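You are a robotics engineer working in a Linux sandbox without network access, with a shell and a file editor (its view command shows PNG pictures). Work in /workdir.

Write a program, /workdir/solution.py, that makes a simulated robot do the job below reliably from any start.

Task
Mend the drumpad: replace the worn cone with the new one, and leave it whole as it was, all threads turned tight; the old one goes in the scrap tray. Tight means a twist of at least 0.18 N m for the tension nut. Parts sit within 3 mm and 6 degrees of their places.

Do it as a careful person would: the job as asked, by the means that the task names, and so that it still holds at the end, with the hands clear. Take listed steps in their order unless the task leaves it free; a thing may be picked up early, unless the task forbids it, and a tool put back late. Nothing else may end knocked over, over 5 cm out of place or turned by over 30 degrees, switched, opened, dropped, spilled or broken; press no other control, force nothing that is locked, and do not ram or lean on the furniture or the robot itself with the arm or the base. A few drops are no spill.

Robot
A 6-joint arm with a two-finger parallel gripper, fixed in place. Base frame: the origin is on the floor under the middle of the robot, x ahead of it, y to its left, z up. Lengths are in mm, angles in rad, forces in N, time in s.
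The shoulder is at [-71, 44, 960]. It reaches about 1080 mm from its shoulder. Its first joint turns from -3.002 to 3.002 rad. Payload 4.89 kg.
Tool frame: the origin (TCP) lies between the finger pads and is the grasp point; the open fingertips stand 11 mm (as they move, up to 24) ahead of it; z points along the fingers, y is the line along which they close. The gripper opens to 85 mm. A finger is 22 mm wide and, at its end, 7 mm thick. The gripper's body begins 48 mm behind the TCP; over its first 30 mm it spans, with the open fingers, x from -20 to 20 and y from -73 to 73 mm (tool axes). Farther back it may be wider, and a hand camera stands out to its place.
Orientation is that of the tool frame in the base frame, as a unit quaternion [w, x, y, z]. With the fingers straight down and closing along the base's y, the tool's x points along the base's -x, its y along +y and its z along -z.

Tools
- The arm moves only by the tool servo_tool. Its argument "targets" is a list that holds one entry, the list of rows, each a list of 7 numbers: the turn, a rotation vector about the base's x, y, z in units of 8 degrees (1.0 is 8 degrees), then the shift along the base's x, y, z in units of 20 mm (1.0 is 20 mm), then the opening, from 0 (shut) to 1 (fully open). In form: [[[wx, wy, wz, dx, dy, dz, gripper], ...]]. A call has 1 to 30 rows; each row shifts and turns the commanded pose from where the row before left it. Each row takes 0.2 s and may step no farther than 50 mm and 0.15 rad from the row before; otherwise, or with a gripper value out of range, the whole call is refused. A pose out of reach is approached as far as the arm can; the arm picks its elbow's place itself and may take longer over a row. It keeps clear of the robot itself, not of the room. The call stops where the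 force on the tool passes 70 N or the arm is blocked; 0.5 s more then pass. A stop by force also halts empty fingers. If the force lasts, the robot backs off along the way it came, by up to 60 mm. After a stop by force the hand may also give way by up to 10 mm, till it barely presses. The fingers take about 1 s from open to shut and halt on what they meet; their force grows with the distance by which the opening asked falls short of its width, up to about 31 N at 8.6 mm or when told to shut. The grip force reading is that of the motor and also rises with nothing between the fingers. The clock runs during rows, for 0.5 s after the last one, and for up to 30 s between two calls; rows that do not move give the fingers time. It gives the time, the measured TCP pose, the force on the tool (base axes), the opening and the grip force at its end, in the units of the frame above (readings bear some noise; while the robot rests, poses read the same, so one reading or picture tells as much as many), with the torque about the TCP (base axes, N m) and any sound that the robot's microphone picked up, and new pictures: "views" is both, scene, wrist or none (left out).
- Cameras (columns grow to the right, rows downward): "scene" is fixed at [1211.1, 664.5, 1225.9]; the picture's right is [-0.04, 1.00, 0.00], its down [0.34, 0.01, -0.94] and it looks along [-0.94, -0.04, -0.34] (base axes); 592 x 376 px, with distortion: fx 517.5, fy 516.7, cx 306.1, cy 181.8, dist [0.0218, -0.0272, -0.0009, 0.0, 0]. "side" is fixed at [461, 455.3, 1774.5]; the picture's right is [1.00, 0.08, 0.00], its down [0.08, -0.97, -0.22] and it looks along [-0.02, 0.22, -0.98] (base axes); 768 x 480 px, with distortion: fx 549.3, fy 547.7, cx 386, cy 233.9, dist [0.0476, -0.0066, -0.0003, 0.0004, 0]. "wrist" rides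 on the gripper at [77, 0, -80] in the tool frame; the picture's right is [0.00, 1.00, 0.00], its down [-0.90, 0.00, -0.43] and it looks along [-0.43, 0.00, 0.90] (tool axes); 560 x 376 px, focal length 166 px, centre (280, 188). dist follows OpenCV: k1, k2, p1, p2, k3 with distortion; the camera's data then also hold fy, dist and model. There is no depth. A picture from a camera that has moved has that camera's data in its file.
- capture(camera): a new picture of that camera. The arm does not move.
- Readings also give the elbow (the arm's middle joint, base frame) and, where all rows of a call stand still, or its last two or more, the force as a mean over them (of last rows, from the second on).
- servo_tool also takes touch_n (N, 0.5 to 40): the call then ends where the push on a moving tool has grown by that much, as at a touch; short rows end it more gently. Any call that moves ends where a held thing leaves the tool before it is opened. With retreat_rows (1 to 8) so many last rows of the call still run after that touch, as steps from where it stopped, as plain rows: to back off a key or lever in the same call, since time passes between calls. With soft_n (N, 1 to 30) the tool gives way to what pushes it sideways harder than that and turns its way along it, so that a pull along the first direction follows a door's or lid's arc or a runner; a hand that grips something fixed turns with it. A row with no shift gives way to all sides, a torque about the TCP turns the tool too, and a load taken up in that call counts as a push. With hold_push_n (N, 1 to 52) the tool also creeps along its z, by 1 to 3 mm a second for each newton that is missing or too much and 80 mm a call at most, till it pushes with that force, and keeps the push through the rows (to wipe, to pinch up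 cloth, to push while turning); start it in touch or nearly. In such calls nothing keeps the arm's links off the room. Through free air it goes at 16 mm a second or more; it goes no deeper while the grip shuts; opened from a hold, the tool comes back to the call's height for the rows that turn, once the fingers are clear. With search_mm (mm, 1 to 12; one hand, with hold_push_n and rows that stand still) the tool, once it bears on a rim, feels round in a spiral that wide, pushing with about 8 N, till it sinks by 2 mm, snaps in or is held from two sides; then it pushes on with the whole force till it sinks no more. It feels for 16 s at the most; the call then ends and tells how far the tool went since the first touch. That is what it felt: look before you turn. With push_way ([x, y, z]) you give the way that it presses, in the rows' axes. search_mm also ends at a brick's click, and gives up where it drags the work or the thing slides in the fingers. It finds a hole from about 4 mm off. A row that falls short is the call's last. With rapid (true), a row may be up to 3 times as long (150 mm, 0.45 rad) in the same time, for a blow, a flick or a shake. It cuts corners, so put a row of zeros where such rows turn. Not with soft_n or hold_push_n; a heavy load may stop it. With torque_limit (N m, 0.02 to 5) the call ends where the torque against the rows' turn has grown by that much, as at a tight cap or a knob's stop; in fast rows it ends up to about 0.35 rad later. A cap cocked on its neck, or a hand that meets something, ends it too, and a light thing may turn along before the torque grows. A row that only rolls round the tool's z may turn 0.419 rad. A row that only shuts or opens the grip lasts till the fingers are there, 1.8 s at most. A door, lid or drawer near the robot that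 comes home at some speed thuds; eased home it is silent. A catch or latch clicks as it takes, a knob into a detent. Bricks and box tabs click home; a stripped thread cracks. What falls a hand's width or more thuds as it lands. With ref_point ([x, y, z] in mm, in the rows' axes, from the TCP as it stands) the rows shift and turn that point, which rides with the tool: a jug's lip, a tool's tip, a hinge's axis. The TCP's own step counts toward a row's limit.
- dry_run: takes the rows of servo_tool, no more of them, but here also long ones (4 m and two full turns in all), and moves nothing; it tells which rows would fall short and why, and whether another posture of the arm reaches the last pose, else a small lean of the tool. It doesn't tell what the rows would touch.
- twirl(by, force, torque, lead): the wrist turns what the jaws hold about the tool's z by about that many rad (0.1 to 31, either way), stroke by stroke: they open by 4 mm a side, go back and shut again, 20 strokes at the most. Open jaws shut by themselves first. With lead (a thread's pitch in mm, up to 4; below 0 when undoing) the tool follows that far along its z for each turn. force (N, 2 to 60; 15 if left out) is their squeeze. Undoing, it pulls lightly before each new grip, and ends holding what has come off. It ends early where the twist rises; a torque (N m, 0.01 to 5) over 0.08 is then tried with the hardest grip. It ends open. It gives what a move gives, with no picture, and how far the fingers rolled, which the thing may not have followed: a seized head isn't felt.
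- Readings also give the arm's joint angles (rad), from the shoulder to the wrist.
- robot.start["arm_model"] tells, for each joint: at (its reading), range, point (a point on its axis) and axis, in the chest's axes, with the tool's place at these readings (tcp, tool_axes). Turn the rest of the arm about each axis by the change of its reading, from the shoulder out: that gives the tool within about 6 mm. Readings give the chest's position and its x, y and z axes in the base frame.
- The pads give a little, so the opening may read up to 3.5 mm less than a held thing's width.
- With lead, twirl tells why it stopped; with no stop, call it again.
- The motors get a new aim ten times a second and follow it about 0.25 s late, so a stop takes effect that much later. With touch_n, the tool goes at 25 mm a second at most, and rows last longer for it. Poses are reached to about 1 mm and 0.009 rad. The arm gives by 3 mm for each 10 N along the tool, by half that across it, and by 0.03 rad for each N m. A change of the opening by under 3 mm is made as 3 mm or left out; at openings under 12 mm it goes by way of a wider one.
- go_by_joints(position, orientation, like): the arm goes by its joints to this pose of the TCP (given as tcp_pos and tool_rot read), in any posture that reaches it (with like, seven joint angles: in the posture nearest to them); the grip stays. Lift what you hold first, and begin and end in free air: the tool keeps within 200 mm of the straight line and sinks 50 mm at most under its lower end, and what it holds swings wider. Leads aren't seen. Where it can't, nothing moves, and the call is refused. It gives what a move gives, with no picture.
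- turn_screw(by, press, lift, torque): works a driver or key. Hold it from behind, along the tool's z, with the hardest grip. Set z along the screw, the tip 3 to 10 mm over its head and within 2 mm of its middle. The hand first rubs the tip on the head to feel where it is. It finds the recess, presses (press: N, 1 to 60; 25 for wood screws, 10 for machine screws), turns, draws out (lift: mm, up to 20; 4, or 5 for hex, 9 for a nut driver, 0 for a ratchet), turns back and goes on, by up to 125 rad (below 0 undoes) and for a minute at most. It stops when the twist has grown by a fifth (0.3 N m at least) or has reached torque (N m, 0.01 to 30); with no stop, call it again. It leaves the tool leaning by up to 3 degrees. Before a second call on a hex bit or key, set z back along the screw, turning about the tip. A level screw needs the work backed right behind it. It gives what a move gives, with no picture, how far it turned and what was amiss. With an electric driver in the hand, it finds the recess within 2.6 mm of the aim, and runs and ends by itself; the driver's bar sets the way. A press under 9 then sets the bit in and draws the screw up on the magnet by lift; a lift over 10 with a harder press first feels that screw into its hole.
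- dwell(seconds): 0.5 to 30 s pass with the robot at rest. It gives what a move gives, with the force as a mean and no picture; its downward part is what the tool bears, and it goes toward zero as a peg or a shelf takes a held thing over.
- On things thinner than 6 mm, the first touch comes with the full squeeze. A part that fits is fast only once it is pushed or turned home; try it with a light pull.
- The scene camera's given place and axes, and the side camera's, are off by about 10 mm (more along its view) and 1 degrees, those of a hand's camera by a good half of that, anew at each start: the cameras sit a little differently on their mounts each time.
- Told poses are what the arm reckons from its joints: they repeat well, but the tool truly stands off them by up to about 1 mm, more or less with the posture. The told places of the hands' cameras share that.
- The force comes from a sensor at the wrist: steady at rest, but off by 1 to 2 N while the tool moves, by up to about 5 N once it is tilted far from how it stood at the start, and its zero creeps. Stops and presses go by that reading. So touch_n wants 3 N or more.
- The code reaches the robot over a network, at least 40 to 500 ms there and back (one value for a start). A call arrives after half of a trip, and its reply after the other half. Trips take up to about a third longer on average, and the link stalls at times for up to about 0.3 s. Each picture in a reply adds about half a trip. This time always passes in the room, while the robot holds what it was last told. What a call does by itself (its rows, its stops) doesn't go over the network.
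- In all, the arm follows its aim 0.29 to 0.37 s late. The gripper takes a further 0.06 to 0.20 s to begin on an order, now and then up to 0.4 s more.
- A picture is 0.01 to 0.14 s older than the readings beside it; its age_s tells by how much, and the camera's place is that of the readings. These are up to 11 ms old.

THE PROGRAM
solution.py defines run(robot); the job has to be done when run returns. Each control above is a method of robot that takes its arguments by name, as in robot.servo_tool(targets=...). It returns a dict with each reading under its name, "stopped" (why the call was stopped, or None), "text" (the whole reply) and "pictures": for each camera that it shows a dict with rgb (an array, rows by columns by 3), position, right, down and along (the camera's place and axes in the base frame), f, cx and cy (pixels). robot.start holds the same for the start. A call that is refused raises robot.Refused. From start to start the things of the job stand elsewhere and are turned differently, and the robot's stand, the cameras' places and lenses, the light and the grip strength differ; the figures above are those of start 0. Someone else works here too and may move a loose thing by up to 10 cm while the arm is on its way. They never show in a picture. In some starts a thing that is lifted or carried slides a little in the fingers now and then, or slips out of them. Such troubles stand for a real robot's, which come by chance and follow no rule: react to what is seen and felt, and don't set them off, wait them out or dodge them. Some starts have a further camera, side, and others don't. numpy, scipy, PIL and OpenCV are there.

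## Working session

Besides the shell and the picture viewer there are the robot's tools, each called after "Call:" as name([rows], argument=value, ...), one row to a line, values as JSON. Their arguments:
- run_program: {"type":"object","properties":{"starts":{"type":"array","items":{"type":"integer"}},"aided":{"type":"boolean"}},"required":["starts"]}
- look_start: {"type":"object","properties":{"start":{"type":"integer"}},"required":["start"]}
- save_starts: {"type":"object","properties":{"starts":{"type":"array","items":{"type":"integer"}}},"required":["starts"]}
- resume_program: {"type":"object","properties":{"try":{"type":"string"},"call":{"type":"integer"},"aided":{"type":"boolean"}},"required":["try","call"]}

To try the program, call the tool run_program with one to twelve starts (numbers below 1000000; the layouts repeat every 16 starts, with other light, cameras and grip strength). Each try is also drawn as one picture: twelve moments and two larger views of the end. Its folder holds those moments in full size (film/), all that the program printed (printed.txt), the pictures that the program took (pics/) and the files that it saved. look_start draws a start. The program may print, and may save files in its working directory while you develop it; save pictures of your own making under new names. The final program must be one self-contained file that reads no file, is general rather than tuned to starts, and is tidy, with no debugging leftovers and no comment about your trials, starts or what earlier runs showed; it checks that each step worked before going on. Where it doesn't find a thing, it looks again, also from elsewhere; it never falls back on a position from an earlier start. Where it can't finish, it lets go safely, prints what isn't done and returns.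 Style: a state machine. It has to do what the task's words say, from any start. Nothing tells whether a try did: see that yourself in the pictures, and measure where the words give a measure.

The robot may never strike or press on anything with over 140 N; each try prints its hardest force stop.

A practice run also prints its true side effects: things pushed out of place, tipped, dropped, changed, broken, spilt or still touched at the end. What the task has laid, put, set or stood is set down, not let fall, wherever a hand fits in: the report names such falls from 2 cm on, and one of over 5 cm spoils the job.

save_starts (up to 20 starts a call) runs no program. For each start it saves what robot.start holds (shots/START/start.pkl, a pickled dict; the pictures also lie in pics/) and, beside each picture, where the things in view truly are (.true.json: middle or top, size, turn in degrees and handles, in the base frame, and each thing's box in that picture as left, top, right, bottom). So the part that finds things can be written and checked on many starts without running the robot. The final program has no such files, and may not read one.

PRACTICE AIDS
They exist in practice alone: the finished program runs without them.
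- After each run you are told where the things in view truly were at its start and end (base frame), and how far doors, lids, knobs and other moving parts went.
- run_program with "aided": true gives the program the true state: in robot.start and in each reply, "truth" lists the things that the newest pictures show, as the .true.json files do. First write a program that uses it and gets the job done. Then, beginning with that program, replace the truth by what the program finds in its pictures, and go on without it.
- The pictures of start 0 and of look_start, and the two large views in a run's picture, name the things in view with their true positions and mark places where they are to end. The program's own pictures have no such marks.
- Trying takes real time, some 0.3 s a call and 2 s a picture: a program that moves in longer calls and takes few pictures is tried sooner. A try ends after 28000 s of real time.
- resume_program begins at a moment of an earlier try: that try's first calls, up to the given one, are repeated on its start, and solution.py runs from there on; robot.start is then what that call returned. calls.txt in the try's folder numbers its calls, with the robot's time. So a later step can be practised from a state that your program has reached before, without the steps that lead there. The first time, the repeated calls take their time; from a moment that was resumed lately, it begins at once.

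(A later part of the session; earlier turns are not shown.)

```bash
cd /workdir; sed -n 480,951p src/h_job.py
```

```text
        self.note("grip", name, merit, lean_of(axes), piece.tilt, arm.opening, back)
        self.failed_grips.append((place, axes))
        arm.wary_moves = max(arm.wary_moves, int(merit < -8))
        self.travel(place + back, axes)
        arm.settle(place + back, axes, 1.0)
        if name != self.just_found:
            seen = self.confirm(piece, [self.view()], 4)
            if not seen:
                return self.lose(piece)
            place, piece = place + (seen.middle - piece.middle) / 2, piece.posed((seen.middle + piece.middle) / 2, piece.axes)
        self.just_found = None
        self.lower(place, axes, back)
        arm.grip(piece.SQUEEZE)
        if not arm.holds():
            self.bench.decoys.append(piece)
        widths = piece.HOLDS[piece.resting_tilt()][2] if piece.is_held_well(place, axes) else piece.OTHER_WIDTHS
        if not arm.holds() or np.min(np.abs(np.subtract(arm.width, widths))) > 4.5:
            raise Trouble("the grip on the %s reads %.1f mm" % (name, arm.width))
        self.failed_grips, self.bench.decoys = [], []
        self.hold(piece.posed(piece.middle - arm.axes[:, 1] * ((piece.middle - arm.place) @ arm.axes[:, 1]), piece.axes))
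        arm.move(arm.aim + back, step=7.0)
        self.check_grip()
        return delivery

    def ways_to_put(self, place, tilt, least_room, skip=()):
        """Poses in which the held piece can be let go at a place, the best first."""
        ways = []
        for way in all_round(30):
            load = self.held.resting(place, tilt, way)
            pose = self.hand_for(load)
            room = self.room(*pose, self.held.OPENING, skip) if self.arm.reaches(*pose, 50) else -np.inf
            if room > least_room:
                ways.append((0.5 * abs(self.arm.wrist_for(*pose) - self.arm.wrist) - min(room, 16), load))
        return [load for _, load in sorted(ways, key=lambda way: way[0])]

    def upright_at(self, place, skip=()):
        ways = self.ways_to_put(place, 0.0, -3, skip)
        if not ways:
            raise Trouble("the hand has no room to put the %s" % self.held.name)
        return ways[0]

    def spot_aside(self):
        """The pose in which to let the held piece go on the table, and the pose in which it comes to rest there.

        The piece ends upright if this grip allows it, and else so that the next grip gets further.
        """
        bench, piece = self.bench, self.held
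        places, gaps = bench.spots(18, 32)
        cost = length(places - self.arm.place[:2]) / 8 - np.minimum(gaps, 36) - np.minimum(bench.inset(places), 70) / 3
        if ("stack", "park_part") in self.errands and self.known("stack"):
            self.stack_aside = self.stack_aside or self.place_aside(self.known("stack"))
        if ("stack", "park_part") in self.errands and self.stack_aside:
            cost += 100 * (length(places - self.stack_aside.middle[:2]) < 150)
        turnable = piece.is_held_well(*self.hand_for(piece))
        for tilt in [tilt for tilt in piece.LET_GO_TILTS if turnable and tilt < piece.tilt - 0.3] + [piece.resting_tilt()]:
            if self.over_table(*self.hand_for(piece.resting(bench.point(bench.centre), tilt)), piece.OPENING) > 8:
                for xy in places[np.argsort(cost)][:300:2]:
                    for load in self.ways_to_put(bench.point(xy), tilt, 8)[:6]:
                        at_rest = load.resting(bench.point(xy), load.resting_tilt(), load.way)
                        if not load.resting_tilt() or any(grip[0] > 9 for grip in self.grips(at_rest)):
                            return load, at_rest
        raise Trouble("the table has no room for the %s" % piece.name)

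    def put_aside(self):
        load, at_rest = self.spot_aside()
        self.note("aside", load.name, (load.middle[:2] - self.bench.centre) @ self.bench.frame, load.tilt, lean_of(self.hand_for(load)[1]))
        self.carry(load, 28.0)
        intruder = self.bench.intruder(self.view(), self.bench.point(load.middle))
        self.note("intruder", intruder and intruder.name)
        if intruder:
            self.lose(intruder)
            raise Trouble("the %s has been moved" % intruder.name)
        self.set_down(load, 16.0, 8.0)
        self.release(at_rest, load.OPENING, 45.0)
        seen = self.confirm(at_rest, [self.view()], 8)
        if seen:
            self.bench.put(seen)
        else:
            self.lose(at_rest)
        return "choose" if at_rest.resting_tilt() else self.done()

    def scrap_cone(self):
        tray = self.bench.things["tray"]
        load = self.upright_at(tray.middle + UP * TRAY_FLOOR)
        self.carry(load, 60.0)
        if not self.confirm(tray, [self.view()], 8) and self.just_found != "tray":
            return self.lose(tray)
        self.just_found = None
        if self.set_down(load, 34.0, 8.0) > 16:
            raise Trouble("something is in the cone's way")
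        self.release(load, load.OPENING, 55.0)
        return self.done() if self.confirm(load, [self.view()], 8) else self.lose(load)

    def seat_cone(self):
        arm, bench = self.arm, self.bench
        load = self.upright_at(bench.point(bench.centre, CUP_FLOOR), ("cup",))
        self.carry(load, 40.0)
        for offset in ((0, 0), *(2.0 * unit(load.way + all_round(4)[[0, 2, 1, 3]]))):
            if self.set_down(load.posed(load.middle + at(offset, 0.0), load.axes), 18.0, 6.0) < 6:
                break
            arm.move(arm.aim + UP * 8)
        else:
            raise Trouble("the cone does not go into its cup")
        self.release(load, load.OPENING, 42.0)
        tip = load.point(2 * load.half)
        arm.opening = 0.0
        self.travel(tip + UP * 45, attitude(arm.heading_for(tip, arm.wrist)))
        high_by = self.feel_top(tip, 12.0) - tip[2]
        self.note("cone top", high_by)
        if abs(high_by) > 2.5:
            raise Trouble("the cone does not sit in its cup")
        return self.done()

    # ------------------------------------------------------------ nuts on their studs

    def turning_pose(self, name, lean, wrist):
        place = self.bench.point(self.bench.studs[name], TURNING_HEIGHT)
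        return place, leaning(self.arm.heading_for(place, wrist), lean)

    def stroke(self, name, leans=(0.0, 0.14, 0.2, 0.28, 0.36)):
        """The lean and the range of the last joint with which a nut is turned fastest."""
        wrists, plans = np.arange(-20, 21) * 0.1425, []
        for lean in leans:
            poses = [self.turning_pose(name, lean, wrist) for wrist in wrists]
            fine = [self.arm.reaches(*pose, 16) and self.room(*pose, TURNING_OPENING, (name, "stack", "shell")) > 9 for pose in poses]
            for (run,) in ndimage.find_objects(ndimage.label(fine)[0]):
                low, high = wrists[run][[0, -1]]
                plans.append(((high - low) / (3 + (high - low) * (2.8 if lean else 1.0)) - 0.1 * abs(lean), lean, low, high))
        if not plans or max(plans)[0] < 0.1:
            raise Trouble("the hand can't turn at the %s" % name)
        return max(plans)[1:]

    def reach_nut(self, name, lean, wrist):
        """Puts the open fingers round a nut, with the last joint at an angle."""
        arm = self.arm
        place, axes = self.turning_pose(name, lean, wrist)
        if length(arm.place - place) < 8 and abs(lean_of(arm.axes) - lean) < 0.04:
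            arm.roll(wrist - arm.wrist, place[2] - arm.aim[2], first=[arm.grip_row(TURNING_OPENING)])
            if arm.stopped:
                raise Trouble("the hand can't turn back")
            arm.trust_reading()
            if length((arm.place - place) * (1, 1, 0.4)) > 0.6 or length(split(arm.axes)[1] - split(axes)[1]) > 0.012:
                arm.settle(place, axes)
        else:
            arm.grip(max(arm.width, TURNING_OPENING))
            arm.opening = TURNING_OPENING
            self.travel(arm.within_reach(place + UP * 30, axes, 2.0), axes)
            self.lower(place, axes, UP * (20.0 + self.turns.get(name, THREAD_LENGTH / PITCH) * PITCH))

    def twist_nut(self, name, wrist, torque_limit):
        """Grips a nut and turns it along its thread until the last joint is at an angle; says whether it went all the way."""
        arm, start = self.arm, self.arm.wrist
        first = [arm.grip_row(0.0)] + [arm.row(-UP * 0.8)] * int(wrist > start)
        ran = arm.roll(wrist - start, (start - wrist) / TAU * PITCH, first=first, torque_limit=torque_limit)
        if abs(arm.width - 2 * NUT_RADIUS) > 3:
            raise Trouble("the grip on the %s reads %.1f mm" % (name, arm.width))
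        self.turns[name] += (start - arm.wrist) / TAU
        return ran

    def undo_nut(self):
        arm, name = self.arm, self.errands[0][0]
        lean, low, high = self.stroke(name)
        self.note("stroke", name, lean, low, high)
        while self.turns[name] * PITCH < 2.2 * THREAD_LENGTH:
            self.reach_nut(name, lean, high)
            if not self.twist_nut(name, low, 1.0):
                raise Trouble("the %s does not turn" % name)
            z = arm.place[2]
            if self.turns[name] * PITCH > THREAD_LENGTH - 0.1 and not arm.feel(z + 6, 6.0, 1.2):
                self.hold(self.bench.on_stud(name, THREAD_LENGTH + arm.place[2] - z))
                arm.feel(z + 16, 12.0, 2.5)
                self.check_grip()
                return "put_aside"
        raise Trouble("the %s does not come off" % name)

    def start_nut(self):
        arm, name = self.arm, self.held.name
        lean = round(lean_of(self.hand_for(self.held)[1]), 2)
        lean, low, high = self.stroke(name, (lean if abs(lean) > 0.05 else 0.0,))
        axes = self.turning_pose(name, lean, low)[1]
        load = self.bench.on_stud(name, THREAD_LENGTH)
        load = load.posed(load.middle, axes @ self.grasp[1])
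        self.carry(load, 24.0)
        if self.set_down(load, 16.0, 5.0) > 4:
            arm.send([arm.row()] * 5, hold_push_n=8, search_mm=4, push_way=(-UP).tolist())
            arm.aim = arm.place.copy()
            self.note("searched", arm.place - self.hand_for(load)[0])
            self.check_grip()
            if arm.place[2] - self.hand_for(load)[0][2] > 4:
                raise Trouble("the %s does not find its stud" % name)
        self.held, self.turns[name] = None, THREAD_LENGTH / PITCH
        self.bench.put(load)
        self.twist_nut(name, min(arm.wrist + 1.3, high), 0.1)
        return "drive_nut"

    def drive_nut(self):
        name = self.errands[0][0]
        lean, low, high = self.stroke(name)
        while self.turns[name] > -2.5:
            self.reach_nut(name, lean, low)
            if not self.twist_nut(name, high, 0.1):
                self.note("seated", self.turns[name], self.arm.twist)
                if self.turns[name] < 1:
                    return "tighten_nut"
                print("The %s binds before its seat and comes off again." % name)
                self.errands.insert(0, (name, "put_aside"))
                return "choose"
        raise Trouble("the %s does not reach its seat" % name)

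    def tighten_nut(self):
        """Turns a seated nut on in small steps. Where the fingers slip before the full twist, a lasting lesser one will do."""
        arm, name = self.arm, self.errands[0][0]
        lean, low, high = self.stroke(name)
        self.reach_nut(name, lean, np.clip(arm.wrist - 0.3, low, max(low, high - 1.2)))
        arm.rest()
        idle, start, twists = arm.twist, arm.wrist, [0.0]
        arm.grip(0.0)
        while twists[-1] < TIGHT and arm.wrist < min(start + 1.2, high):
            if not arm.roll(np.clip((TIGHT + 0.03 - twists[-1]) / 1.3, 0.04, 0.14), pace=0.07):
                raise Trouble("the hand is stopped at the %s" % name)
            twists.append(idle - arm.twist)
        self.note("twist", arm.wrist - start, idle, np.array(twists), arm.squeeze)
        if twists[-1] < TIGHT and np.sum(np.greater(twists, TIGHT_ENOUGH)) < 3:
            self.turns[name] -= (arm.wrist - start) / TAU
            return "drive_nut"
        self.turns[name] = 0.0
        self.release(self.bench.on_stud(name, 0.0), TURNING_OPENING, 22.0)
        return self.done()

    # ------------------------------------------------------------ the hoop and the head

    def pinch_room(self, part, grasp, skip=(), rise=48.0):
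        place, axes = self.hand_for(part, grasp)
        if abs(self.arm.wrist_for(place, axes)) > 2.7 or not self.arm.reaches(place, axes, rise):
            return -np.inf
        return self.room(place, axes, PINCH_OPENING, (part.name, *self.turns, *skip))

    def drum_seat(self, part, grasp):
        """The pose on the drum at which a grasp has room, the one from before if it has, or None."""
        seats = (part.posed(self.bench.seat.middle, turn(UP * third) @ self.bench.seat.axes) for third in THIRDS)
        return next((seat for seat in seats if self.pinch_room(seat, grasp, ("head", "hoop"), 60.0) > 1), None)

    def pinch_for(self, part):
        """The grasp on a part, or None: the present one, or one with room where the part is and, if it can be, on the drum."""
        if part is self.held:
            return self.grasp
        options = [(-np.inf, None)]
        for grasp, flaw in part.pinches():
            if (room := self.pinch_room(part, grasp)) > 1:
                pose, seat = self.hand_for(part, grasp), self.drum_seat(part, grasp)
                flaws = 16 * flaw + 9 * self.failures(*pose) + (2 * abs(wrap(seat.way - self.bench.back)) if seat else 14)
                options.append((min(room, 8) + self.arm.reach_left(*pose) / 100 - flaws, grasp))
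        return max(options, key=lambda option: option[0])[1]

    def turned_free(self, part, grasp, middle, skip, spare):
        """A level pose of a part at a place, turned so that it and the hand have room to spare, also for a new grasp. Or None."""
        gaps, rise = self.bench.gaps, 48 + 6 * spare
        for change in sorted(all_round(24) - np.pi, key=abs):
            pose = part.posed(middle, turn(UP * (self.bench.back + change)))
            if (self.pinch_room(pose, grasp, skip, rise) > spare and gaps(pose.ears(), skip).min(initial=99) > EAR_RADIUS + spare
                    and gaps(pose.points(), skip).min() > 2
                    and any(self.pinch_room(pose, anew, skip, rise) > spare for anew, _ in pose.pinches())):
                return pose
        return None

    def place_aside(self, part):
        """The pose in which a part is laid aside: at a free place, or at one that can be cleared, or else at a tight one."""
        bench, grasp = self.bench, self.pinch_for(part)
        if not grasp:
            raise Trouble("the hand has no room at the %s" % part.name)
        skips = [(part.name,)] + [(part.name, "new cone", *NUTS)] * (part is not self.held)
        for (inset, spare), skip in product(((50, 12), (25, 4)), skips):
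            places, gaps = bench.spots(HOOP_RADIUS, inset, skip, not part.MESH)
            cost = length(places - bench.centre) / 15 - np.minimum(gaps, 25) - np.minimum(bench.inset(places), 105) / 4
            for xy in places[np.argsort(cost)]:
                if pose := self.turned_free(part, grasp, bench.laid(part, xy, 0.0).middle, skip, spare):
                    return pose
        raise Trouble("the table has no room for the %s" % part.name)

    def seat_for(self, part):
        """The pose in which a part is fitted: on the drum, but the hoop alone on the head. None if that can't be done."""
        bench, head, grasp = self.bench, self.known("head"), self.pinch_for(part)
        if not grasp:
            return None
        if part.name == "hoop" and not head.sits_at(bench.seat):
            return self.turned_free(part, grasp, head.middle, ("head", "hoop"), 4) if bench.lies_flat(head) else None
        return self.drum_seat(part, grasp)

    def toward_stack(self):
        """The next errand toward having the hoop on the head again."""
        head, hoop = self.known("head"), self.known("hoop")
        if hoop is self.held:
            return "hoop", "fit_part" if self.seat_for(hoop) else "park_part"
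        return "head" if head is self.held or self.bench.lies_flat(hoop) and not self.seat_for(hoop) else "hoop", "fit_part"

    def make_room(self):
        self.stack_aside = self.place_aside(self.known(self.errands[0][0]))
        in_way = [name for name, thing in self.bench.things.items() if isinstance(thing, Piece) and self.stack_aside.covers(thing)]
        self.note("part aside", (self.stack_aside.middle[:2] - self.bench.centre) @ self.bench.frame, str(in_way))
        self.errands[:0] = [(name, "put_aside") for name in in_way]
        return "choose" if in_way else "take_part"

    def see_held_part(self):
        """Measures how a part hangs in the hand: it can sag between the pads and slide round its own axis."""
        arm, views, (heading, sag) = self.arm, [self.view()], split(self.grasp[1])
        load, pads = self.load_at(arm.place, arm.axes), arm.place + arm.axes @ PADS
        lever = 0.0, np.copysign(np.mean(load.WALL), self.grasp[0][1]), self.pad_height
        sags = arm.axes @ turn(at(grid(sag, 0.3, 0.0075).reshape(-1, 2), 0.0))
        middles, axes = pads + sags @ lever, sags @ attitude(heading)
        seeds = [load.posed(middles[index], axes[index]) for index in (len(sags) // 2, np.argmax(load.outline_scores(views, middles, axes)))]
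        seen, support = max((seed.fitted(views, [0.3, 0.3, 0.6, 0.02, 0.02], pads) for seed in seeds), key=lambda found: found[1])
        seen = seen.with_ears(views)
        self.note("held part", seen.middle - load.middle, turn_between(load.axes, seen.axes), support)
        if support > 0.7 * seen.CLEAR:
            self.hold(seen)
        else:
            arm.wary_moves = 4

    def take_part(self):
        arm, part = self.arm, self.known(self.errands[0][0])
        grasp = self.pinch_for(part)
        if not grasp:
            raise Trouble("the hand has no room at the %s" % part.name)
        place, axes = self.hand_for(part, grasp)
        self.note("pinch", np.degrees(wrap(bearing(place - part.middle) - part.way)), self.pinch_room(part, grasp), bool(self.drum_seat(part, grasp)), part.tilt)
        arm.opening = PINCH_OPENING
        self.travel(place - axes[:, 2] * 24, axes)
        views = [self.view()]
        seen, support = part.adjusted(views, 8, 1.0)[0].fitted(views, [4, 4, 0.3, 0.003, 0.003])
        self.note("part seen", seen.middle - part.middle, seen.way - part.way, support, seen.match(views))
        if support < part.CLEAR:
            return self.lose(part)
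        place, axes = self.hand_for(seen, grasp)
        self.failed_grips.append((place, axes))
        self.lower(place, axes, -axes[:, 2] * 18)
        arm.grip(0.0)
        if not seen.fits_grip(arm.width):
            raise Trouble("the grip on the %s reads %.1f mm" % (seen.name, arm.width))
        self.hold(seen)
        self.pad_height = (PADS - grasp[0]) @ grasp[1][:, 2]
        if arm.feel(place[2] + 36 + 100 * seen.tilt, 14.0, 3.0):
            print("The %s sticks and is taken anew." % seen.name)
            self.sink(place[2])
            return self.let_go(seen)
        self.failed_grips = []
        self.check_grip()
        self.see_held_part()
        arm.move(*self.hand_for(seen.posed(seen.middle + UP * (42 + 100 * seen.tilt), turn(UP * seen.way))), step=6.0)
        self.check_grip()
        self.see_held_part()
        return self.lose(self.known("head")) if part.name == "hoop" else self.errands[0][1]

    def let_go(self, part):
        """Opens the pinch and measures where the part has come to rest."""
        self.release(part, PINCH_OPENING, 30.0)
        views = [self.look_from(part.middle, TRAVEL_HEIGHT, self.arm.wrist)]
        seen, support = part.adjusted(views, 12, 1.0)[0].parts()[-1].fitted(views, [4, 4, 4, 0.05, 0.05])
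        seen = seen.with_ears(views)
        self.note("let go", seen.middle - part.middle, turn_between(part.axes, seen.axes), support)
        if support < seen.CLEAR:
            return self.lose(part)
        self.bench.put(self.bench.settled(part.posed(seen.middle, seen.axes)))
        return "choose"

    def park_part(self):
        load = self.place_aside(self.held)
        self.carry(load, 30.0)
        if self.set_down(load, 22.0, 14.0) > 14:
            raise Trouble("something is in the %s's way" % load.name)
        return self.let_go(load)

    def over_studs(self, seat):
        """Lowers a part onto its seat and says how far above it that ended.

        Just past the studs' tops the part swivels about its nearest ear, so that the far ears find their studs.
        """
        arm, (place, axes) = self.arm, self.hand_for(seat)
        arm.settle(place + UP * 27, axes, 0.4, 0.006)
        if not self.sink(place[2] + 17):
            pivot = min([*seat.ears(), seat.middle], key=lambda point: length(point - place))
            parts = np.arange(1, 25) / 24
            swivels = turn(UP * 0.024 * np.sin(2 * TAU * parts)[:, None])
            arm.send(arm.rows_through([(pivot + swivel @ (arm.aim - pivot) - UP * 6 * part, swivel @ arm.aim_axes)
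                                       for part, swivel in zip(parts, swivels)]), touch_n=15)
            self.note("swivelled", arm.place - place, arm.stopped, arm.reply["wrist_force"], arm.reply["wrist_torque"])
            self.sink(place[2] - 8)
        self.note("down", seat.name, True, arm.place - place, arm.width)
        return arm.place[2] - place[2]

    def fit_part(self):
        seat = self.seat_for(self.held)
        if not seat:
            raise Trouble("the hand has no room to fit the %s" % self.held.name)
        finger_on_rim = RIM_TOP - PINCH_HEIGHT + fingertips(0) if seat.name == "hoop" else 0.0
        for shift in ((0.0, 0.0), *(1.3 * unit(seat.way + THIRDS))):
            self.carry(seat, 42.0)
            self.see_held_part()
            if self.over_studs(seat.posed(seat.middle + at(shift, 0.0), seat.axes)) < finger_on_rim + 3:
                state = self.let_go(seat)
                return self.lose(self.known("head")) if seat.name == "hoop" else state
        raise Trouble("the %s does not go on" % seat.name)

    # ------------------------------------------------------------ trouble and the end

    def free_hand(self):
        """Backs off upward, with the fingers opened unless they carry something that comes along."""
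        arm, z = self.arm, self.arm.place[2]
        arm.rest()
        if self.held and arm.holds():
            arm.feel(z + 28, 15.0, 4.0)
            if not arm.stopped or arm.place[2] > z + 4:
                return
        arm.grip(max(arm.width + 14, arm.opening))
        arm.feel(z + 28, 15.0, 4.0)

    def recover(self):
        arm, held = self.arm, self.held
        if held and arm.holds() and not self.head_slipped() and self.errands[0][1] in ("put_aside", "park_part"):
            self.bench.shun(self.load_at(arm.place, arm.axes).middle)
        arm.wary_moves = 4 if held or arm.stopped else 0
        self.free_hand()
        if self.bench is None:
            return "find_drum"
        if self.head_slipped():
            head, self.held = self.load_at(arm.place, arm.axes).parts()
            self.lose(head)
            self.see_held_part()
        elif held and arm.holds():
            errand = held.name, "park_part" if isinstance(held, Round) else "put_aside"
            if self.errands[0] != errand:
                self.errands.insert(0, errand)
            elif isinstance(held, Round) and self.errands[1][0] in ("stack", "head", "hoop"):
                del self.errands[0]
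        elif held:
            self.lose(self.load_at(arm.place, arm.axes))
            self.held = None
        elif not self.missing and self.errands and self.errands[0][0] in self.bench.things:
            self.lose(self.bench.things[self.errands[0][0]])
            self.errands.insert(0, ("bench", "take_stock"))
        return "choose"

    def give_up(self):
        """Says what is left to do, sets what the hand holds down on whatever is under it, and backs off."""
        print("Not done:", "; ".join("%s: %s" % (name, delivery.replace("_", " ")) for name, delivery in self.errands))
        with suppress(Trouble, self.robot.Refused):
            if self.held and self.arm.holds():
                self.arm.feel(self.bench.table + 15, 4.0, 3.0)
            self.held = None
            self.free_hand()

    def withdraw(self):
        self.look_from(self.bench.beside(-60, -80), SAFE_HEIGHT, 0.0)
        print("The drumpad is mended.")

    def note(self, *what):
        print(*what)

    def work(self, state="find_drum"):
        steps = troubles = 0
        while state:
            steps += 1
            if steps > MOST_STEPS or troubles > MOST_TROUBLES:
                state = "give_up"
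            try:
                state = getattr(self, state)()
            except (Trouble, ValueError, self.robot.Refused) as trouble:
                print("Trouble in %s: %s." % (state, trouble))
                state, troubles = "recover", troubles + 1


def run(robot):
    Job(robot).work()
```

```bash
cd /workdir; cat dev/plan6.py dev/plan.py dev/build.py dev/x_drop2.py dev/x_drop4.py; nproc
```

```text
exec(open('/workdir/dev/plan.py').read().split("if __name__")[0])
# nuts that rest against the drum
rng=np.random.default_rng(1); res=[]
def blocked(b,n):
    p=np.vstack([n.points(),n.middle+(n.outside()*(1,1,0.4))@n.axes.T]); d=p[:,:2]-b.centre; g=length(d).min()-76
    for k in range(3):
        u=unit(b.back+THIRDS[k]); a=d@u; t=d@unit(b.back+THIRDS[k]+np.pi/2)
        g=min(g,np.maximum(np.maximum(a-107,60-a),np.maximum(abs(t)-8,b.table+16-p[:,2])).min())
    return min(g,b.gaps(p,('shell','stack',n.name,*NUTS)).min(),np.maximum(abs((d@b.frame)[:,0])-30,abs((d@b.frame)[:,1]+95)-20).min())
for i in range(16):
    j=make(i); b=j.bench; fake(j); b.remove('first nut'); b.remove('second nut'); out=[]
    for k in range(8):
        while True:
            n=Nut('second nut').resting(b.point(b.centre+unit(rng.uniform(0,TAU))*rng.uniform(85,125)),rng.choice([1.33]*6+[0,np.pi]),rng.uniform(0,TAU))
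            if 0<blocked(b,n)<4: break
        b.put(n); t0=time.time(); g=list(j.grips(n)); m=max(g,key=lambda g:g[0]) if g else None; dt=time.time()-t0
        w=(not m or m[0]<-25) and n.lies() and bool(j.way_out(n))
        res.append((m[0] if m else -99,w,n.tilt)); out.append('%d:%s%s'%(np.degrees(n.tilt),'%.0f'%m[0] if m else '-','r'*w))
    print(i,' '.join(out),'%.1f'%dt)
res=np.array(res); print('grip',np.mean(res[:,0]>-60),'good',np.mean(res[:,0]>-28),'none at all',np.mean((res[:,0]<-60)&(res[:,1]==0)))
exec(open('/workdir/dev/load.py').read())
import sys
FOOT={0:170,1:163,2:156,3:184,4:175,5:168,6:149,7:135,8:161,9:168,10:138,11:157,12:165,13:129,14:150,15:177}
class R: pass
def make(i):
    s=pickle.load(open(f'/workdir/shots/{i}/start.pkl','rb')); T=start_truth(i)+start_truth(i+16)+start_truth(i+32); c,yaw=true_drum(T)
    for f in glob.glob(f'/workdir/runs/*_start{i}/views.pkl'):
        for v in pickle.load(open(f,'rb')): T+=v[4]
    r=R(); r.start=s; j=Job(r); b=j.bench=Bench.__new__(Bench); j.note=lambda *a:None
    b.centre,b.table,b.back,b.foot,b.slant,b.left,b.front,b.right=c,740.,yaw+np.pi/2,FOOT[i],0.,295,200,378
    b.build()
    for t in (b.seat,b.in_cup(Cone('worn cone','ochre')),*(b.on_stud(n,0.) for n in NUTS)): b.put(t)
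    t=[t for t in T if t['name']=='scrap tray'][0]; b.put(Tray('tray',b.point(np.array((t.get('centre') or t['top'])[:2])),np.radians(t['yaw'])))
    b.put(Cone('new cone','blue').resting(b.point(np.array([t for t in T if t['name']=='new cone'][0]['centre'][:2]))))
    return j
def put_hand(j,p,ax):
    a=j.arm; a.place=a.aim=np.array(p); a.axes=a.aim_axes=ax; a.wrist=a.wrist_for(p,ax)
def fake(j):
    j.tops=[]
    def follow(poses):
        j.tops.append(max(p[2] for p,a in poses)-740)
        for p,ax in poses:
            if j.arm.reach_left(p,ax)<1 or abs(j.arm.wrist_for(p,ax))>3: print('   !! bad pose',j.arm.reach_left(p,ax),j.arm.wrist_for(p,ax)); break
        put_hand(j,*poses[-1])
    j.arm.follow=follow; j.arm.holds=lambda:True
def take(j,name,lean=None):
    m,p,ax,_,_,pc=max(j.grips(j.bench.things[name],lean),key=lambda g:g[0]); j.arm.opening=j.arm.width=pc.OPENING
    j.travel(p+UP*30,ax); put_hand(j,p,ax); j.hold(pc); put_hand(j,p+UP*14,ax); j.arm.width=26; j.arm.opening=0
    return f'[{m:.0f} {lean_of(ax):.2f}]'
def drop(j,load,rest=None,above=28):
    j.carry(load,above); p,ax=j.hand_for(load); put_hand(j,p+UP*45,ax); j.held=None; j.bench.put(rest or load); return f'^{j.tops[-1]:.0f}'
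def draw(j,label_,hands=()):
    b=j.bench
    im=np.full((330,470,3),255,np.uint8); px=lambda p:tuple(np.round(((np.asarray(p)[:2]-b.centre)@b.frame*(1,-1)+(310,200))*0.72).astype(int))
    cv2.rectangle(im,(11,int((200-b.foot)*.72)),(500,288),(0,0,0))
    for n,P in b.posts.items():
        for q in P: cv2.circle(im,px(q),int(q[2]*.72),{'tr':(255,0,0),'ne':(0,0,255)}.get(n[:2],(90,90,90)),1)
    for (p,ax),o in hands:
        for q in p+hand_points(o)@ax.T:
            if q[2]<p[2]+100: cv2.circle(im,px(q),1,(0,160,0),-1)
    return label(im,label_)
def to_parked(j):
    b=j.bench; L=lambda p:np.round((p[:2]-b.centre)@b.frame); out=''
    for n in NUTS:
        st=j.stroke(n); p,ax=j.turning_pose(n,st[0],st[1]); put_hand(j,p,ax); j.hold(b.on_stud(n,6.)); put_hand(j,p+UP*16,ax); j.arm.width=26; j.arm.opening=0
        load,rest=j.spot_aside(); out+=f' {np.array(st)} {L(load.middle)}'+drop(j,load); j.done()
    j.done()
    while j.make_room()=='choose':
        n=j.errands[0][0]; out+=' CLEAR '+n+take(j,n); load,rest=j.spot_aside(); out+=f'{L(load.middle)}'+drop(j,load); j.done()
    p,ax=j.hand_for(b.seat,j.pinch_for(b.seat)); put_hand(j,p,ax); j.hold(b.seat); put_hand(j,p+UP*42,ax); j.arm.width=10
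    out+=" room%.0f"%j.pinch_room(b.seat,j.grasp)+" ang%.0f"%np.degrees(wrap(bearing(p-b.seat.middle)-b.back)); h=j.place_aside(j.held); out+=f'\n    head {L(h.middle)} {np.degrees(wrap(h.way-b.back)):.0f}'+drop(j,h); j.done()
    return out
if __name__=='__main__':
  ims=[]
  for i in range(16):
    t0=time.time(); j=make(i); b=j.bench; fake(j); out=f'{i}:'
    try:
        out+=to_parked(j); h=b.things['stack']
        ims.append(draw(j,i,[(j.hand_for(h),30)]))
        out+=' worn'+take(j,'worn cone')+drop(j,j.upright_at(b.things['tray'].middle+UP*4),above=60)
        out+=' new'+take(j,'new cone')+drop(j,j.upright_at(b.point(b.centre,21),('cup',)),above=40)
        p,ax=j.hand_for(h,j.pinch_for(h)); out+=' re%.0f'%np.degrees(wrap(bearing(p-h.middle)-h.way)); j.travel(p+UP*24,ax); put_hand(j,p,ax); j.hold(h); put_hand(j,p+UP*42,ax); j.arm.width=10; j.arm.opening=0; out+=f''+drop(j,j.seat_for(j.held),above=42)
        for n in NUTS[::-1]:
            out+=' '+take(j,n,j.stroke(n)[0]); lean=round(lean_of(j.hand_for(j.held)[1]),2); lean,lo,hi=j.stroke(n,(lean,)); ld=b.on_stud(n,6.); ld=ld.posed(ld.middle,j.turning_pose(n,lean,lo)[1]@j.grasp[1]); out+=drop(j,ld,b.on_stud(n,0.),24); j.turns[n]=0
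    except Trouble as e: out+=' TROUBLE '+str(e)
    print(out,'%.1fs'%(time.time()-t0))
  sheet(ims,4)
import sys,glob,pickle,base64,re
# usage: build.py [final | resume RUN STATE [NTH]] [+extra.py]
src=''.join(open(f).read() for f in sorted(glob.glob('/workdir/src/*.py')))
args=[a for a in sys.argv[1:] if not a.startswith('+')]; extra=''.join(open(a[1:]).read() for a in sys.argv[1:] if a.startswith('+'))
if args[:1]==['final']:
    src=re.sub(r'\n *self\.note\(.*','',src); src=re.sub(r'\n    def note\(self.*\n.*\n','',src)
    open('/workdir/solution.py','w').write(src); sys.exit()
job=src[src.index('class Job'):]
states=sorted(set(re.findall(r'"(\w+)"',job))&set(re.findall(r'def (\w+)\(self\)',job)))
tail=open('/workdir/dev/tail.py').read()+'STATES=%r\n'%states
if args[:1]==['resume']:
    start,log,marks=pickle.load(open(f'/workdir/runs/{args[1]}/log.pkl','rb'))
    m=[m for m in marks if m[0]==args[2]][int(args[3]) if len(args)>3 else 0]
    n=sum(1 for l in open(f'/workdir/runs/{args[1]}/calls.txt') if l[:1].isdigit())-len(log)
    print('resume at call',m[1]+n)
    tail+='import base64\nRESUME=(%r,base64.b64decode(%r),%r)\n'%(m[0],base64.b64encode(m[2]),start['arm_model'])
open('/workdir/solution.py','w').write(src+tail+extra)

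def HOOK(job):
    global POOR_GRIP
    POOR_GRIP=-25.
    rng=np.random.default_rng(int(abs(job.arm.place.sum())*100)+11)
    arm=job.arm; left={"second nut":6}
    job.errands=[("first nut","put_aside"),("second nut","put_aside")]
    def truth(name):
        for n,k,o in job.robot.log[::-1]:
            if n=='capture': return [(t['centre'],t['tilt'],t['yaw']) for t in o['truth'] if t['name']==name and (t['centre'][2]<836 or name!='tension nut')]
    f0=job.found
    def found(t):
        u=truth(t.name if 'nut' not in t.name else 'tension nut') or [None]
        if u[0] is not None: u=sorted(u,key=lambda x:length(np.array(x[0])-t.middle))
        job.note('   TRUTH',str(u[0]),(t.middle[:2]-job.bench.centre)@job.bench.frame); return f0(t)
    job.found=found
    p0=job.put_aside
    def put_aside():
        b=job.bench
        if not left.get(job.held.name): return p0()
        left[job.held.name]-=1
        for k in range(3000):
            xy=b.centre+(rng.uniform(98,125)+10*(job.held.name=='new cone'))*unit(rng.uniform(0,TAU))
            ax=leaning(arm.heading_for(xy,rng.uniform(-2.6,2.6)),lean_of(arm.axes)-(rng.uniform(0.3,0.6) if job.held.tilt<0.3 and lean_of(arm.axes)>-0.2 else 0))
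            p=b.point(xy,rng.uniform(60,115))-ax@job.grasp[0]
            if b.inset(xy)>70 and arm.reaches(p,ax,60) and job.clear(p,ax) and (job.held.name!='new cone' or b.gaps(b.point(xy)[None])[0]>19): break
        job.travel(p,ax)
        job.note('DROP',job.held.name,(xy-b.centre)@b.frame,p[2]-b.table); arm.grip(56.)
        return "recover"
    job.put_aside=put_aside
    c0=job.choose
    def choose():
        if not job.errands and not job.missing: return "withdraw"
        return c0()
    job.choose=choose

def HOOK(job):
    rng=np.random.default_rng(int(abs(job.arm.place.sum())*100)+13)
    arm=job.arm; left={"worn cone":2,"new cone":2}
    def truth(name):
        for n,k,o in job.robot.log[::-1]:
            if n=='capture': return [(t['centre'],t['tilt'],t['yaw']) for t in o['truth'] if t['name']==name and (t['centre'][2]<836 or name!='tension nut')]
    f0=job.found
    def found(t):
        u=truth(t.name if 'nut' not in t.name else 'tension nut') or [None]
        if u[0] is not None: u=sorted(u,key=lambda x:length(np.array(x[0])-t.middle))
        job.note('   TRUTH',str(u[0]),(t.middle[:2]-job.bench.centre)@job.bench.frame); return f0(t)
    job.found=found
    def wrap_(f):
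        def g():
            b=job.bench
            if not left.get(job.held.name): return f()
            left[job.held.name]-=1
            goal=b.things['tray'].middle[:2] if job.held.name=='worn cone' else b.beside(-150,60)
            for k in range(3000):
                xy=b.centre+(goal-b.centre)*(rng.uniform(0.05,0.35) if left[job.held.name] else rng.uniform(0.1,0.9))+rng.normal(size=2)*10
                ax=leaning(arm.heading_for(xy,rng.uniform(-2.6,2.6)),lean_of(arm.axes))
                p=b.point(xy,rng.uniform(90,115))-ax@job.grasp[0]
                if arm.reaches(p,ax,60) and job.clear(p,ax): break
            job.travel(p,ax)
            job.note('DROP',job.held.name,(xy-b.centre)@b.frame,p[2]-b.table); arm.grip(50.)
            return "recover"
        return g
    job.scrap_cone,job.seat_cone=wrap_(job.scrap_cone),wrap_(job.seat_cone)
    def fit_part(): return None
    job.fit_part=fit_part
2
```

```bash
cd /workdir; sed -i "s/'r'\*w/'r'*int(w)/" dev/plan6.py; (timeout 550 python dev/plan6.py > /tmp/p6.txt 2>&1 &) ; timeout 550 python dev/plan.py 2>&1 | cut -c1-260; sleep 5; cat /tmp/p6.txt
```

```text
0: [ 0.   -2.85  2.85] [-85. 113.]^140 [ 0.   -2.85  2.85] [-141.   14.]^140 [ 0.   -2.85  2.85] [ 64. 120.]^140 room3 ang90
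    head [198. -99.] 0^130 worn[14 -0.00]^130 new[14 -0.00]^110 re90^130 [14 -0.00]^140 [14 -0.00]^140 [14 -0.00]^140 6.4s
1: [ 0.   -2.85  2.85] [-120.  110.]^140 [ 0.   -2.85  2.85] [ -90. -120.]^140 [ 0.28 -1.42  1.14] [ 80. 110.]^140 room3 ang90
    head [ 160. -140.] 0^130 worn[14 -0.00]^110 new[9 -0.35]^110 re90^130 [10 0.28]^140 [14 -0.00]^140 [14 -0.00]^140 8.3s
2: [ 0.   -2.85  2.85] [-99.  99.]^140 [ 0.   -2.85  2.85] [ -99. -113.]^140 [ 0.   -2.85  2.85] [  99. -113.]^140 room3 ang90
    head [191.  21.] 60^130 worn[14 -0.00]^110 new[14 -0.00]^110 re90^130 [14 -0.00]^140 [14 -0.00]^140 [14 -0.00]^140 5.5s
3: [ 0.   -2.85  2.85] [-57. 127.]^140 [ 0.   -2.85  2.85] [ -92. -120.]^140 [ 0.   -2.85  2.85] [  35. -163.]^140 room3 ang90
    head [ 184. -127.] 0^130 worn[14 -0.00]^130 new[14 -0.00]^110 re90^130 [14 -0.00]^140 [14 -0.00]^140 [14 -0.00]^140 7.9s
4: [ 0.   -2.85  2.85] [-92. 106.]^140 [ 0.   -2.85  2.85] [ -92. -120.]^140 [ 0.   -2.85  2.85] [  85. -127.]^140 room3 ang90
    head [212. -42.] 30^130 worn[14 -0.00]^110 new[14 -0.00]^110 re90^130 [14 -0.00]^140 [14 -0.00]^140 [14 -0.00]^140 5.9s
5: [ 0.   -2.85  2.85] [-92. 106.]^140 [ 0.   -2.85  2.85] [-134.   49.]^140 [ 0.   -2.85  2.85] [  99. -113.]^140 room3 ang90
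    head [191.  21.] 60^130 worn[14 -0.00]^130 new[14 -0.00]^110 re90^130 [14 -0.00]^140 [14 -0.00]^140 [14 -0.00]^140 5.8s
6: [ 0.   -2.85  2.85] [-113.   85.]^140 [ 0.   -2.85  2.85] [-141.   -0.]^140 [ 0.   -2.85  2.85] [  99. -113.]^140 room3 ang90
    head [191.  21.] 60^130 worn[14 -0.00]^130 new[14 -0.00]^110 re90^130 [14 -0.00]^140 [14 -0.00]^140 [14 -0.00]^140 5.8s
7: [ 0.   -2.85  2.85] [-127.   71.]^140 [ 0.   -2.85  2.85] [-205.  -78.]^140 [ 0.   -2.85  2.85] [  35. -163.]^140 room3 ang90
    head [ 184. -127.] 0^130 worn[14 -0.00]^130 new[14 -0.00]^110 re90^130 [14 -0.00]^140 [14 -0.00]^140 [14 -0.00]^140 7.1s
8: [ 0.   -2.85  2.85] [ 71. 113.]^140 [ 0.   -2.85  2.85] [-148.   21.]^140 [ 0.   -2.85  2.85] [  99. -113.]^140 room3 ang90
    head [191.  21.] -45^130 worn[14 -0.00]^130 new[14 -0.00]^110 re90^130 [14 -0.00]^140 [14 -0.00]^140 [14 -0.00]^140 6.3s
9: [ 0.   -2.85  2.85] [-92. 106.]^140 [ 0.   -2.85  2.85] [ -99. -113.]^140 [ 0.   -2.85  2.85] [ 71. 113.]^140 room3 ang90
    head [198. -99.] 0^130 worn[14 -0.00]^130 new[14 -0.00]^110 re90^130 [14 -0.00]^140 [14 -0.00]^140 [14 -0.00]^140 7.4s
10: [ 0.2  -1.57  1.28] [-120.   78.]^140 [ 0.   -2.85  2.85] [ -85. -127.]^140 [ 0.28 -1.42  1.14] [-156.   14.]^140 CLEAR new cone[14 -0.00][  21. -163.]^80 room3 ang90
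    head [ 177. -134.] 15^130 worn[14 -0.00]^130 new[14 -0.00]^110 re90^130 [14 0.28]^140 [14 -0.00]^140 [13 0.20]^140 11.5s
11: [ 0.   -2.85  2.85] [-148.   92.]^140 [ 0.   -2.85  2.85] [ -99. -113.]^140 [ 0.   -2.85  2.85] [  99. -113.]^140 room3 ang90
    head [191.  21.] 60^130 worn[14 -0.00]^110 new[14 -0.00]^110 re90^130 [14 -0.00]^140 [14 -0.00]^140 [14 -0.00]^140 6.3s
12: [ 0.   -2.85  2.85] [-99.  99.]^140 [ 0.   -2.85  2.85] [-134.   35.]^140 [ 0.   -2.85  2.85] [  35. -163.]^140 room3 ang90
    head [ 184. -127.] 0^130 worn[14 -0.00]^130 new[14 -0.00]^110 re90^130 [14 -0.00]^140 [14 -0.00]^140 [14 -0.00]^140 8.1s
13: [ 0.   -2.85  2.85] [-99.  85.]^140 [ 0.   -2.85  2.85] [-148.  -92.]^140 [ 0.   -2.85  2.85] [  99. -113.]^140 room3 ang90
    head [198.   0.] 45^130 worn[14 -0.00]^110 new[12 -0.00]^110 re90^130 [14 -0.00]^140 [14 -0.00]^140 [12 -0.00]^140 5.8s
14: [ 0.   -2.85  2.85] [-110.   90.]^140 [ 0.   -2.85  2.85] [ -90. -120.]^140 [ 0.   -2.85  2.85] [  50. -160.]^140 room3 ang90
    head [ 200. -140.] 0^130 worn[14 -0.00]^130 new[3 0.22]^120 re90^130 [14 -0.00]^140 [14 -0.00]^140 [14 -0.00]^140 7.3s
15: [ 0.   -2.85  2.85] [ 80. 120.]^140 [ 0.   -2.85  2.85] [-150.   10.]^140 [ 0.   -2.85  2.85] [  90. -120.]^140 room3 ang90
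    head [200.   0.] 45^130 worn[14 -0.00]^130 new[13 -0.00]^110 re90^130 [14 -0.00]^140 [14 -0.00]^140 [14 -0.00]^140 6.0s
0 76:5 76:- 0:-33 76:-r 76:- 76:-32r 76:- 76:-18 0.1
1 76:- 76:- 76:-2 76:-r 180:14 180:12 180:-6 0:- 0.2
2 76:-33r 76:-23 76:-11 76:- 76:-r 76:-38r 180:-2 180:-4 0.6
3 76:-61 0:-3 179:-17 0:-1 76:-13 180:-14 76:- 180:- 0.3
4 76:- 0:10 76:-r 76:-21 76:-43r 76:-9 76:-r 0:-28 1.0
5 76:-20 180:5 76:- 76:-r 76:-52r 0:2 76:-15 76:4 0.2
6 76:- 76:-r 76:7 76:- 76:-18 76:- 76:-27 76:- 0.2
7 76:-40 76:- 76:3 76:- 76:- 180:-3 76:- 76:-50 0.1
8 180:-24 76:- 180:-43 76:-39r 180:-4 76:-r 76:-49r 76:- 0.2
9 76:-16 76:-r 76:-15 76:-25 180:- 76:6 76:- 76:-r 0.1
10 76:-26 76:- 76:-16 0:- 180:- 76:-15 76:5 76:4 0.1
11 180:-0 76:- 76:- 76:9 76:- 76:-r 180:- 76:- 0.1
12 76:-20 76:-42 76:-19 76:-15 76:- 180:-24 76:-45 180:- 0.4
13 180:-19 76:-12 76:-r 76:- 76:-51 76:- 76:-10 0:1 1.0
14 0:-4 76:- 76:-27r 76:- 76:-51r 76:-41 0:-33 76:- 0.1
15 76:-16 76:-4 76:- 76:-r 76:- 180:12 76:- 76:- 0.1
grip 0.5625 good 0.4296875 none at all 0.3359375
```

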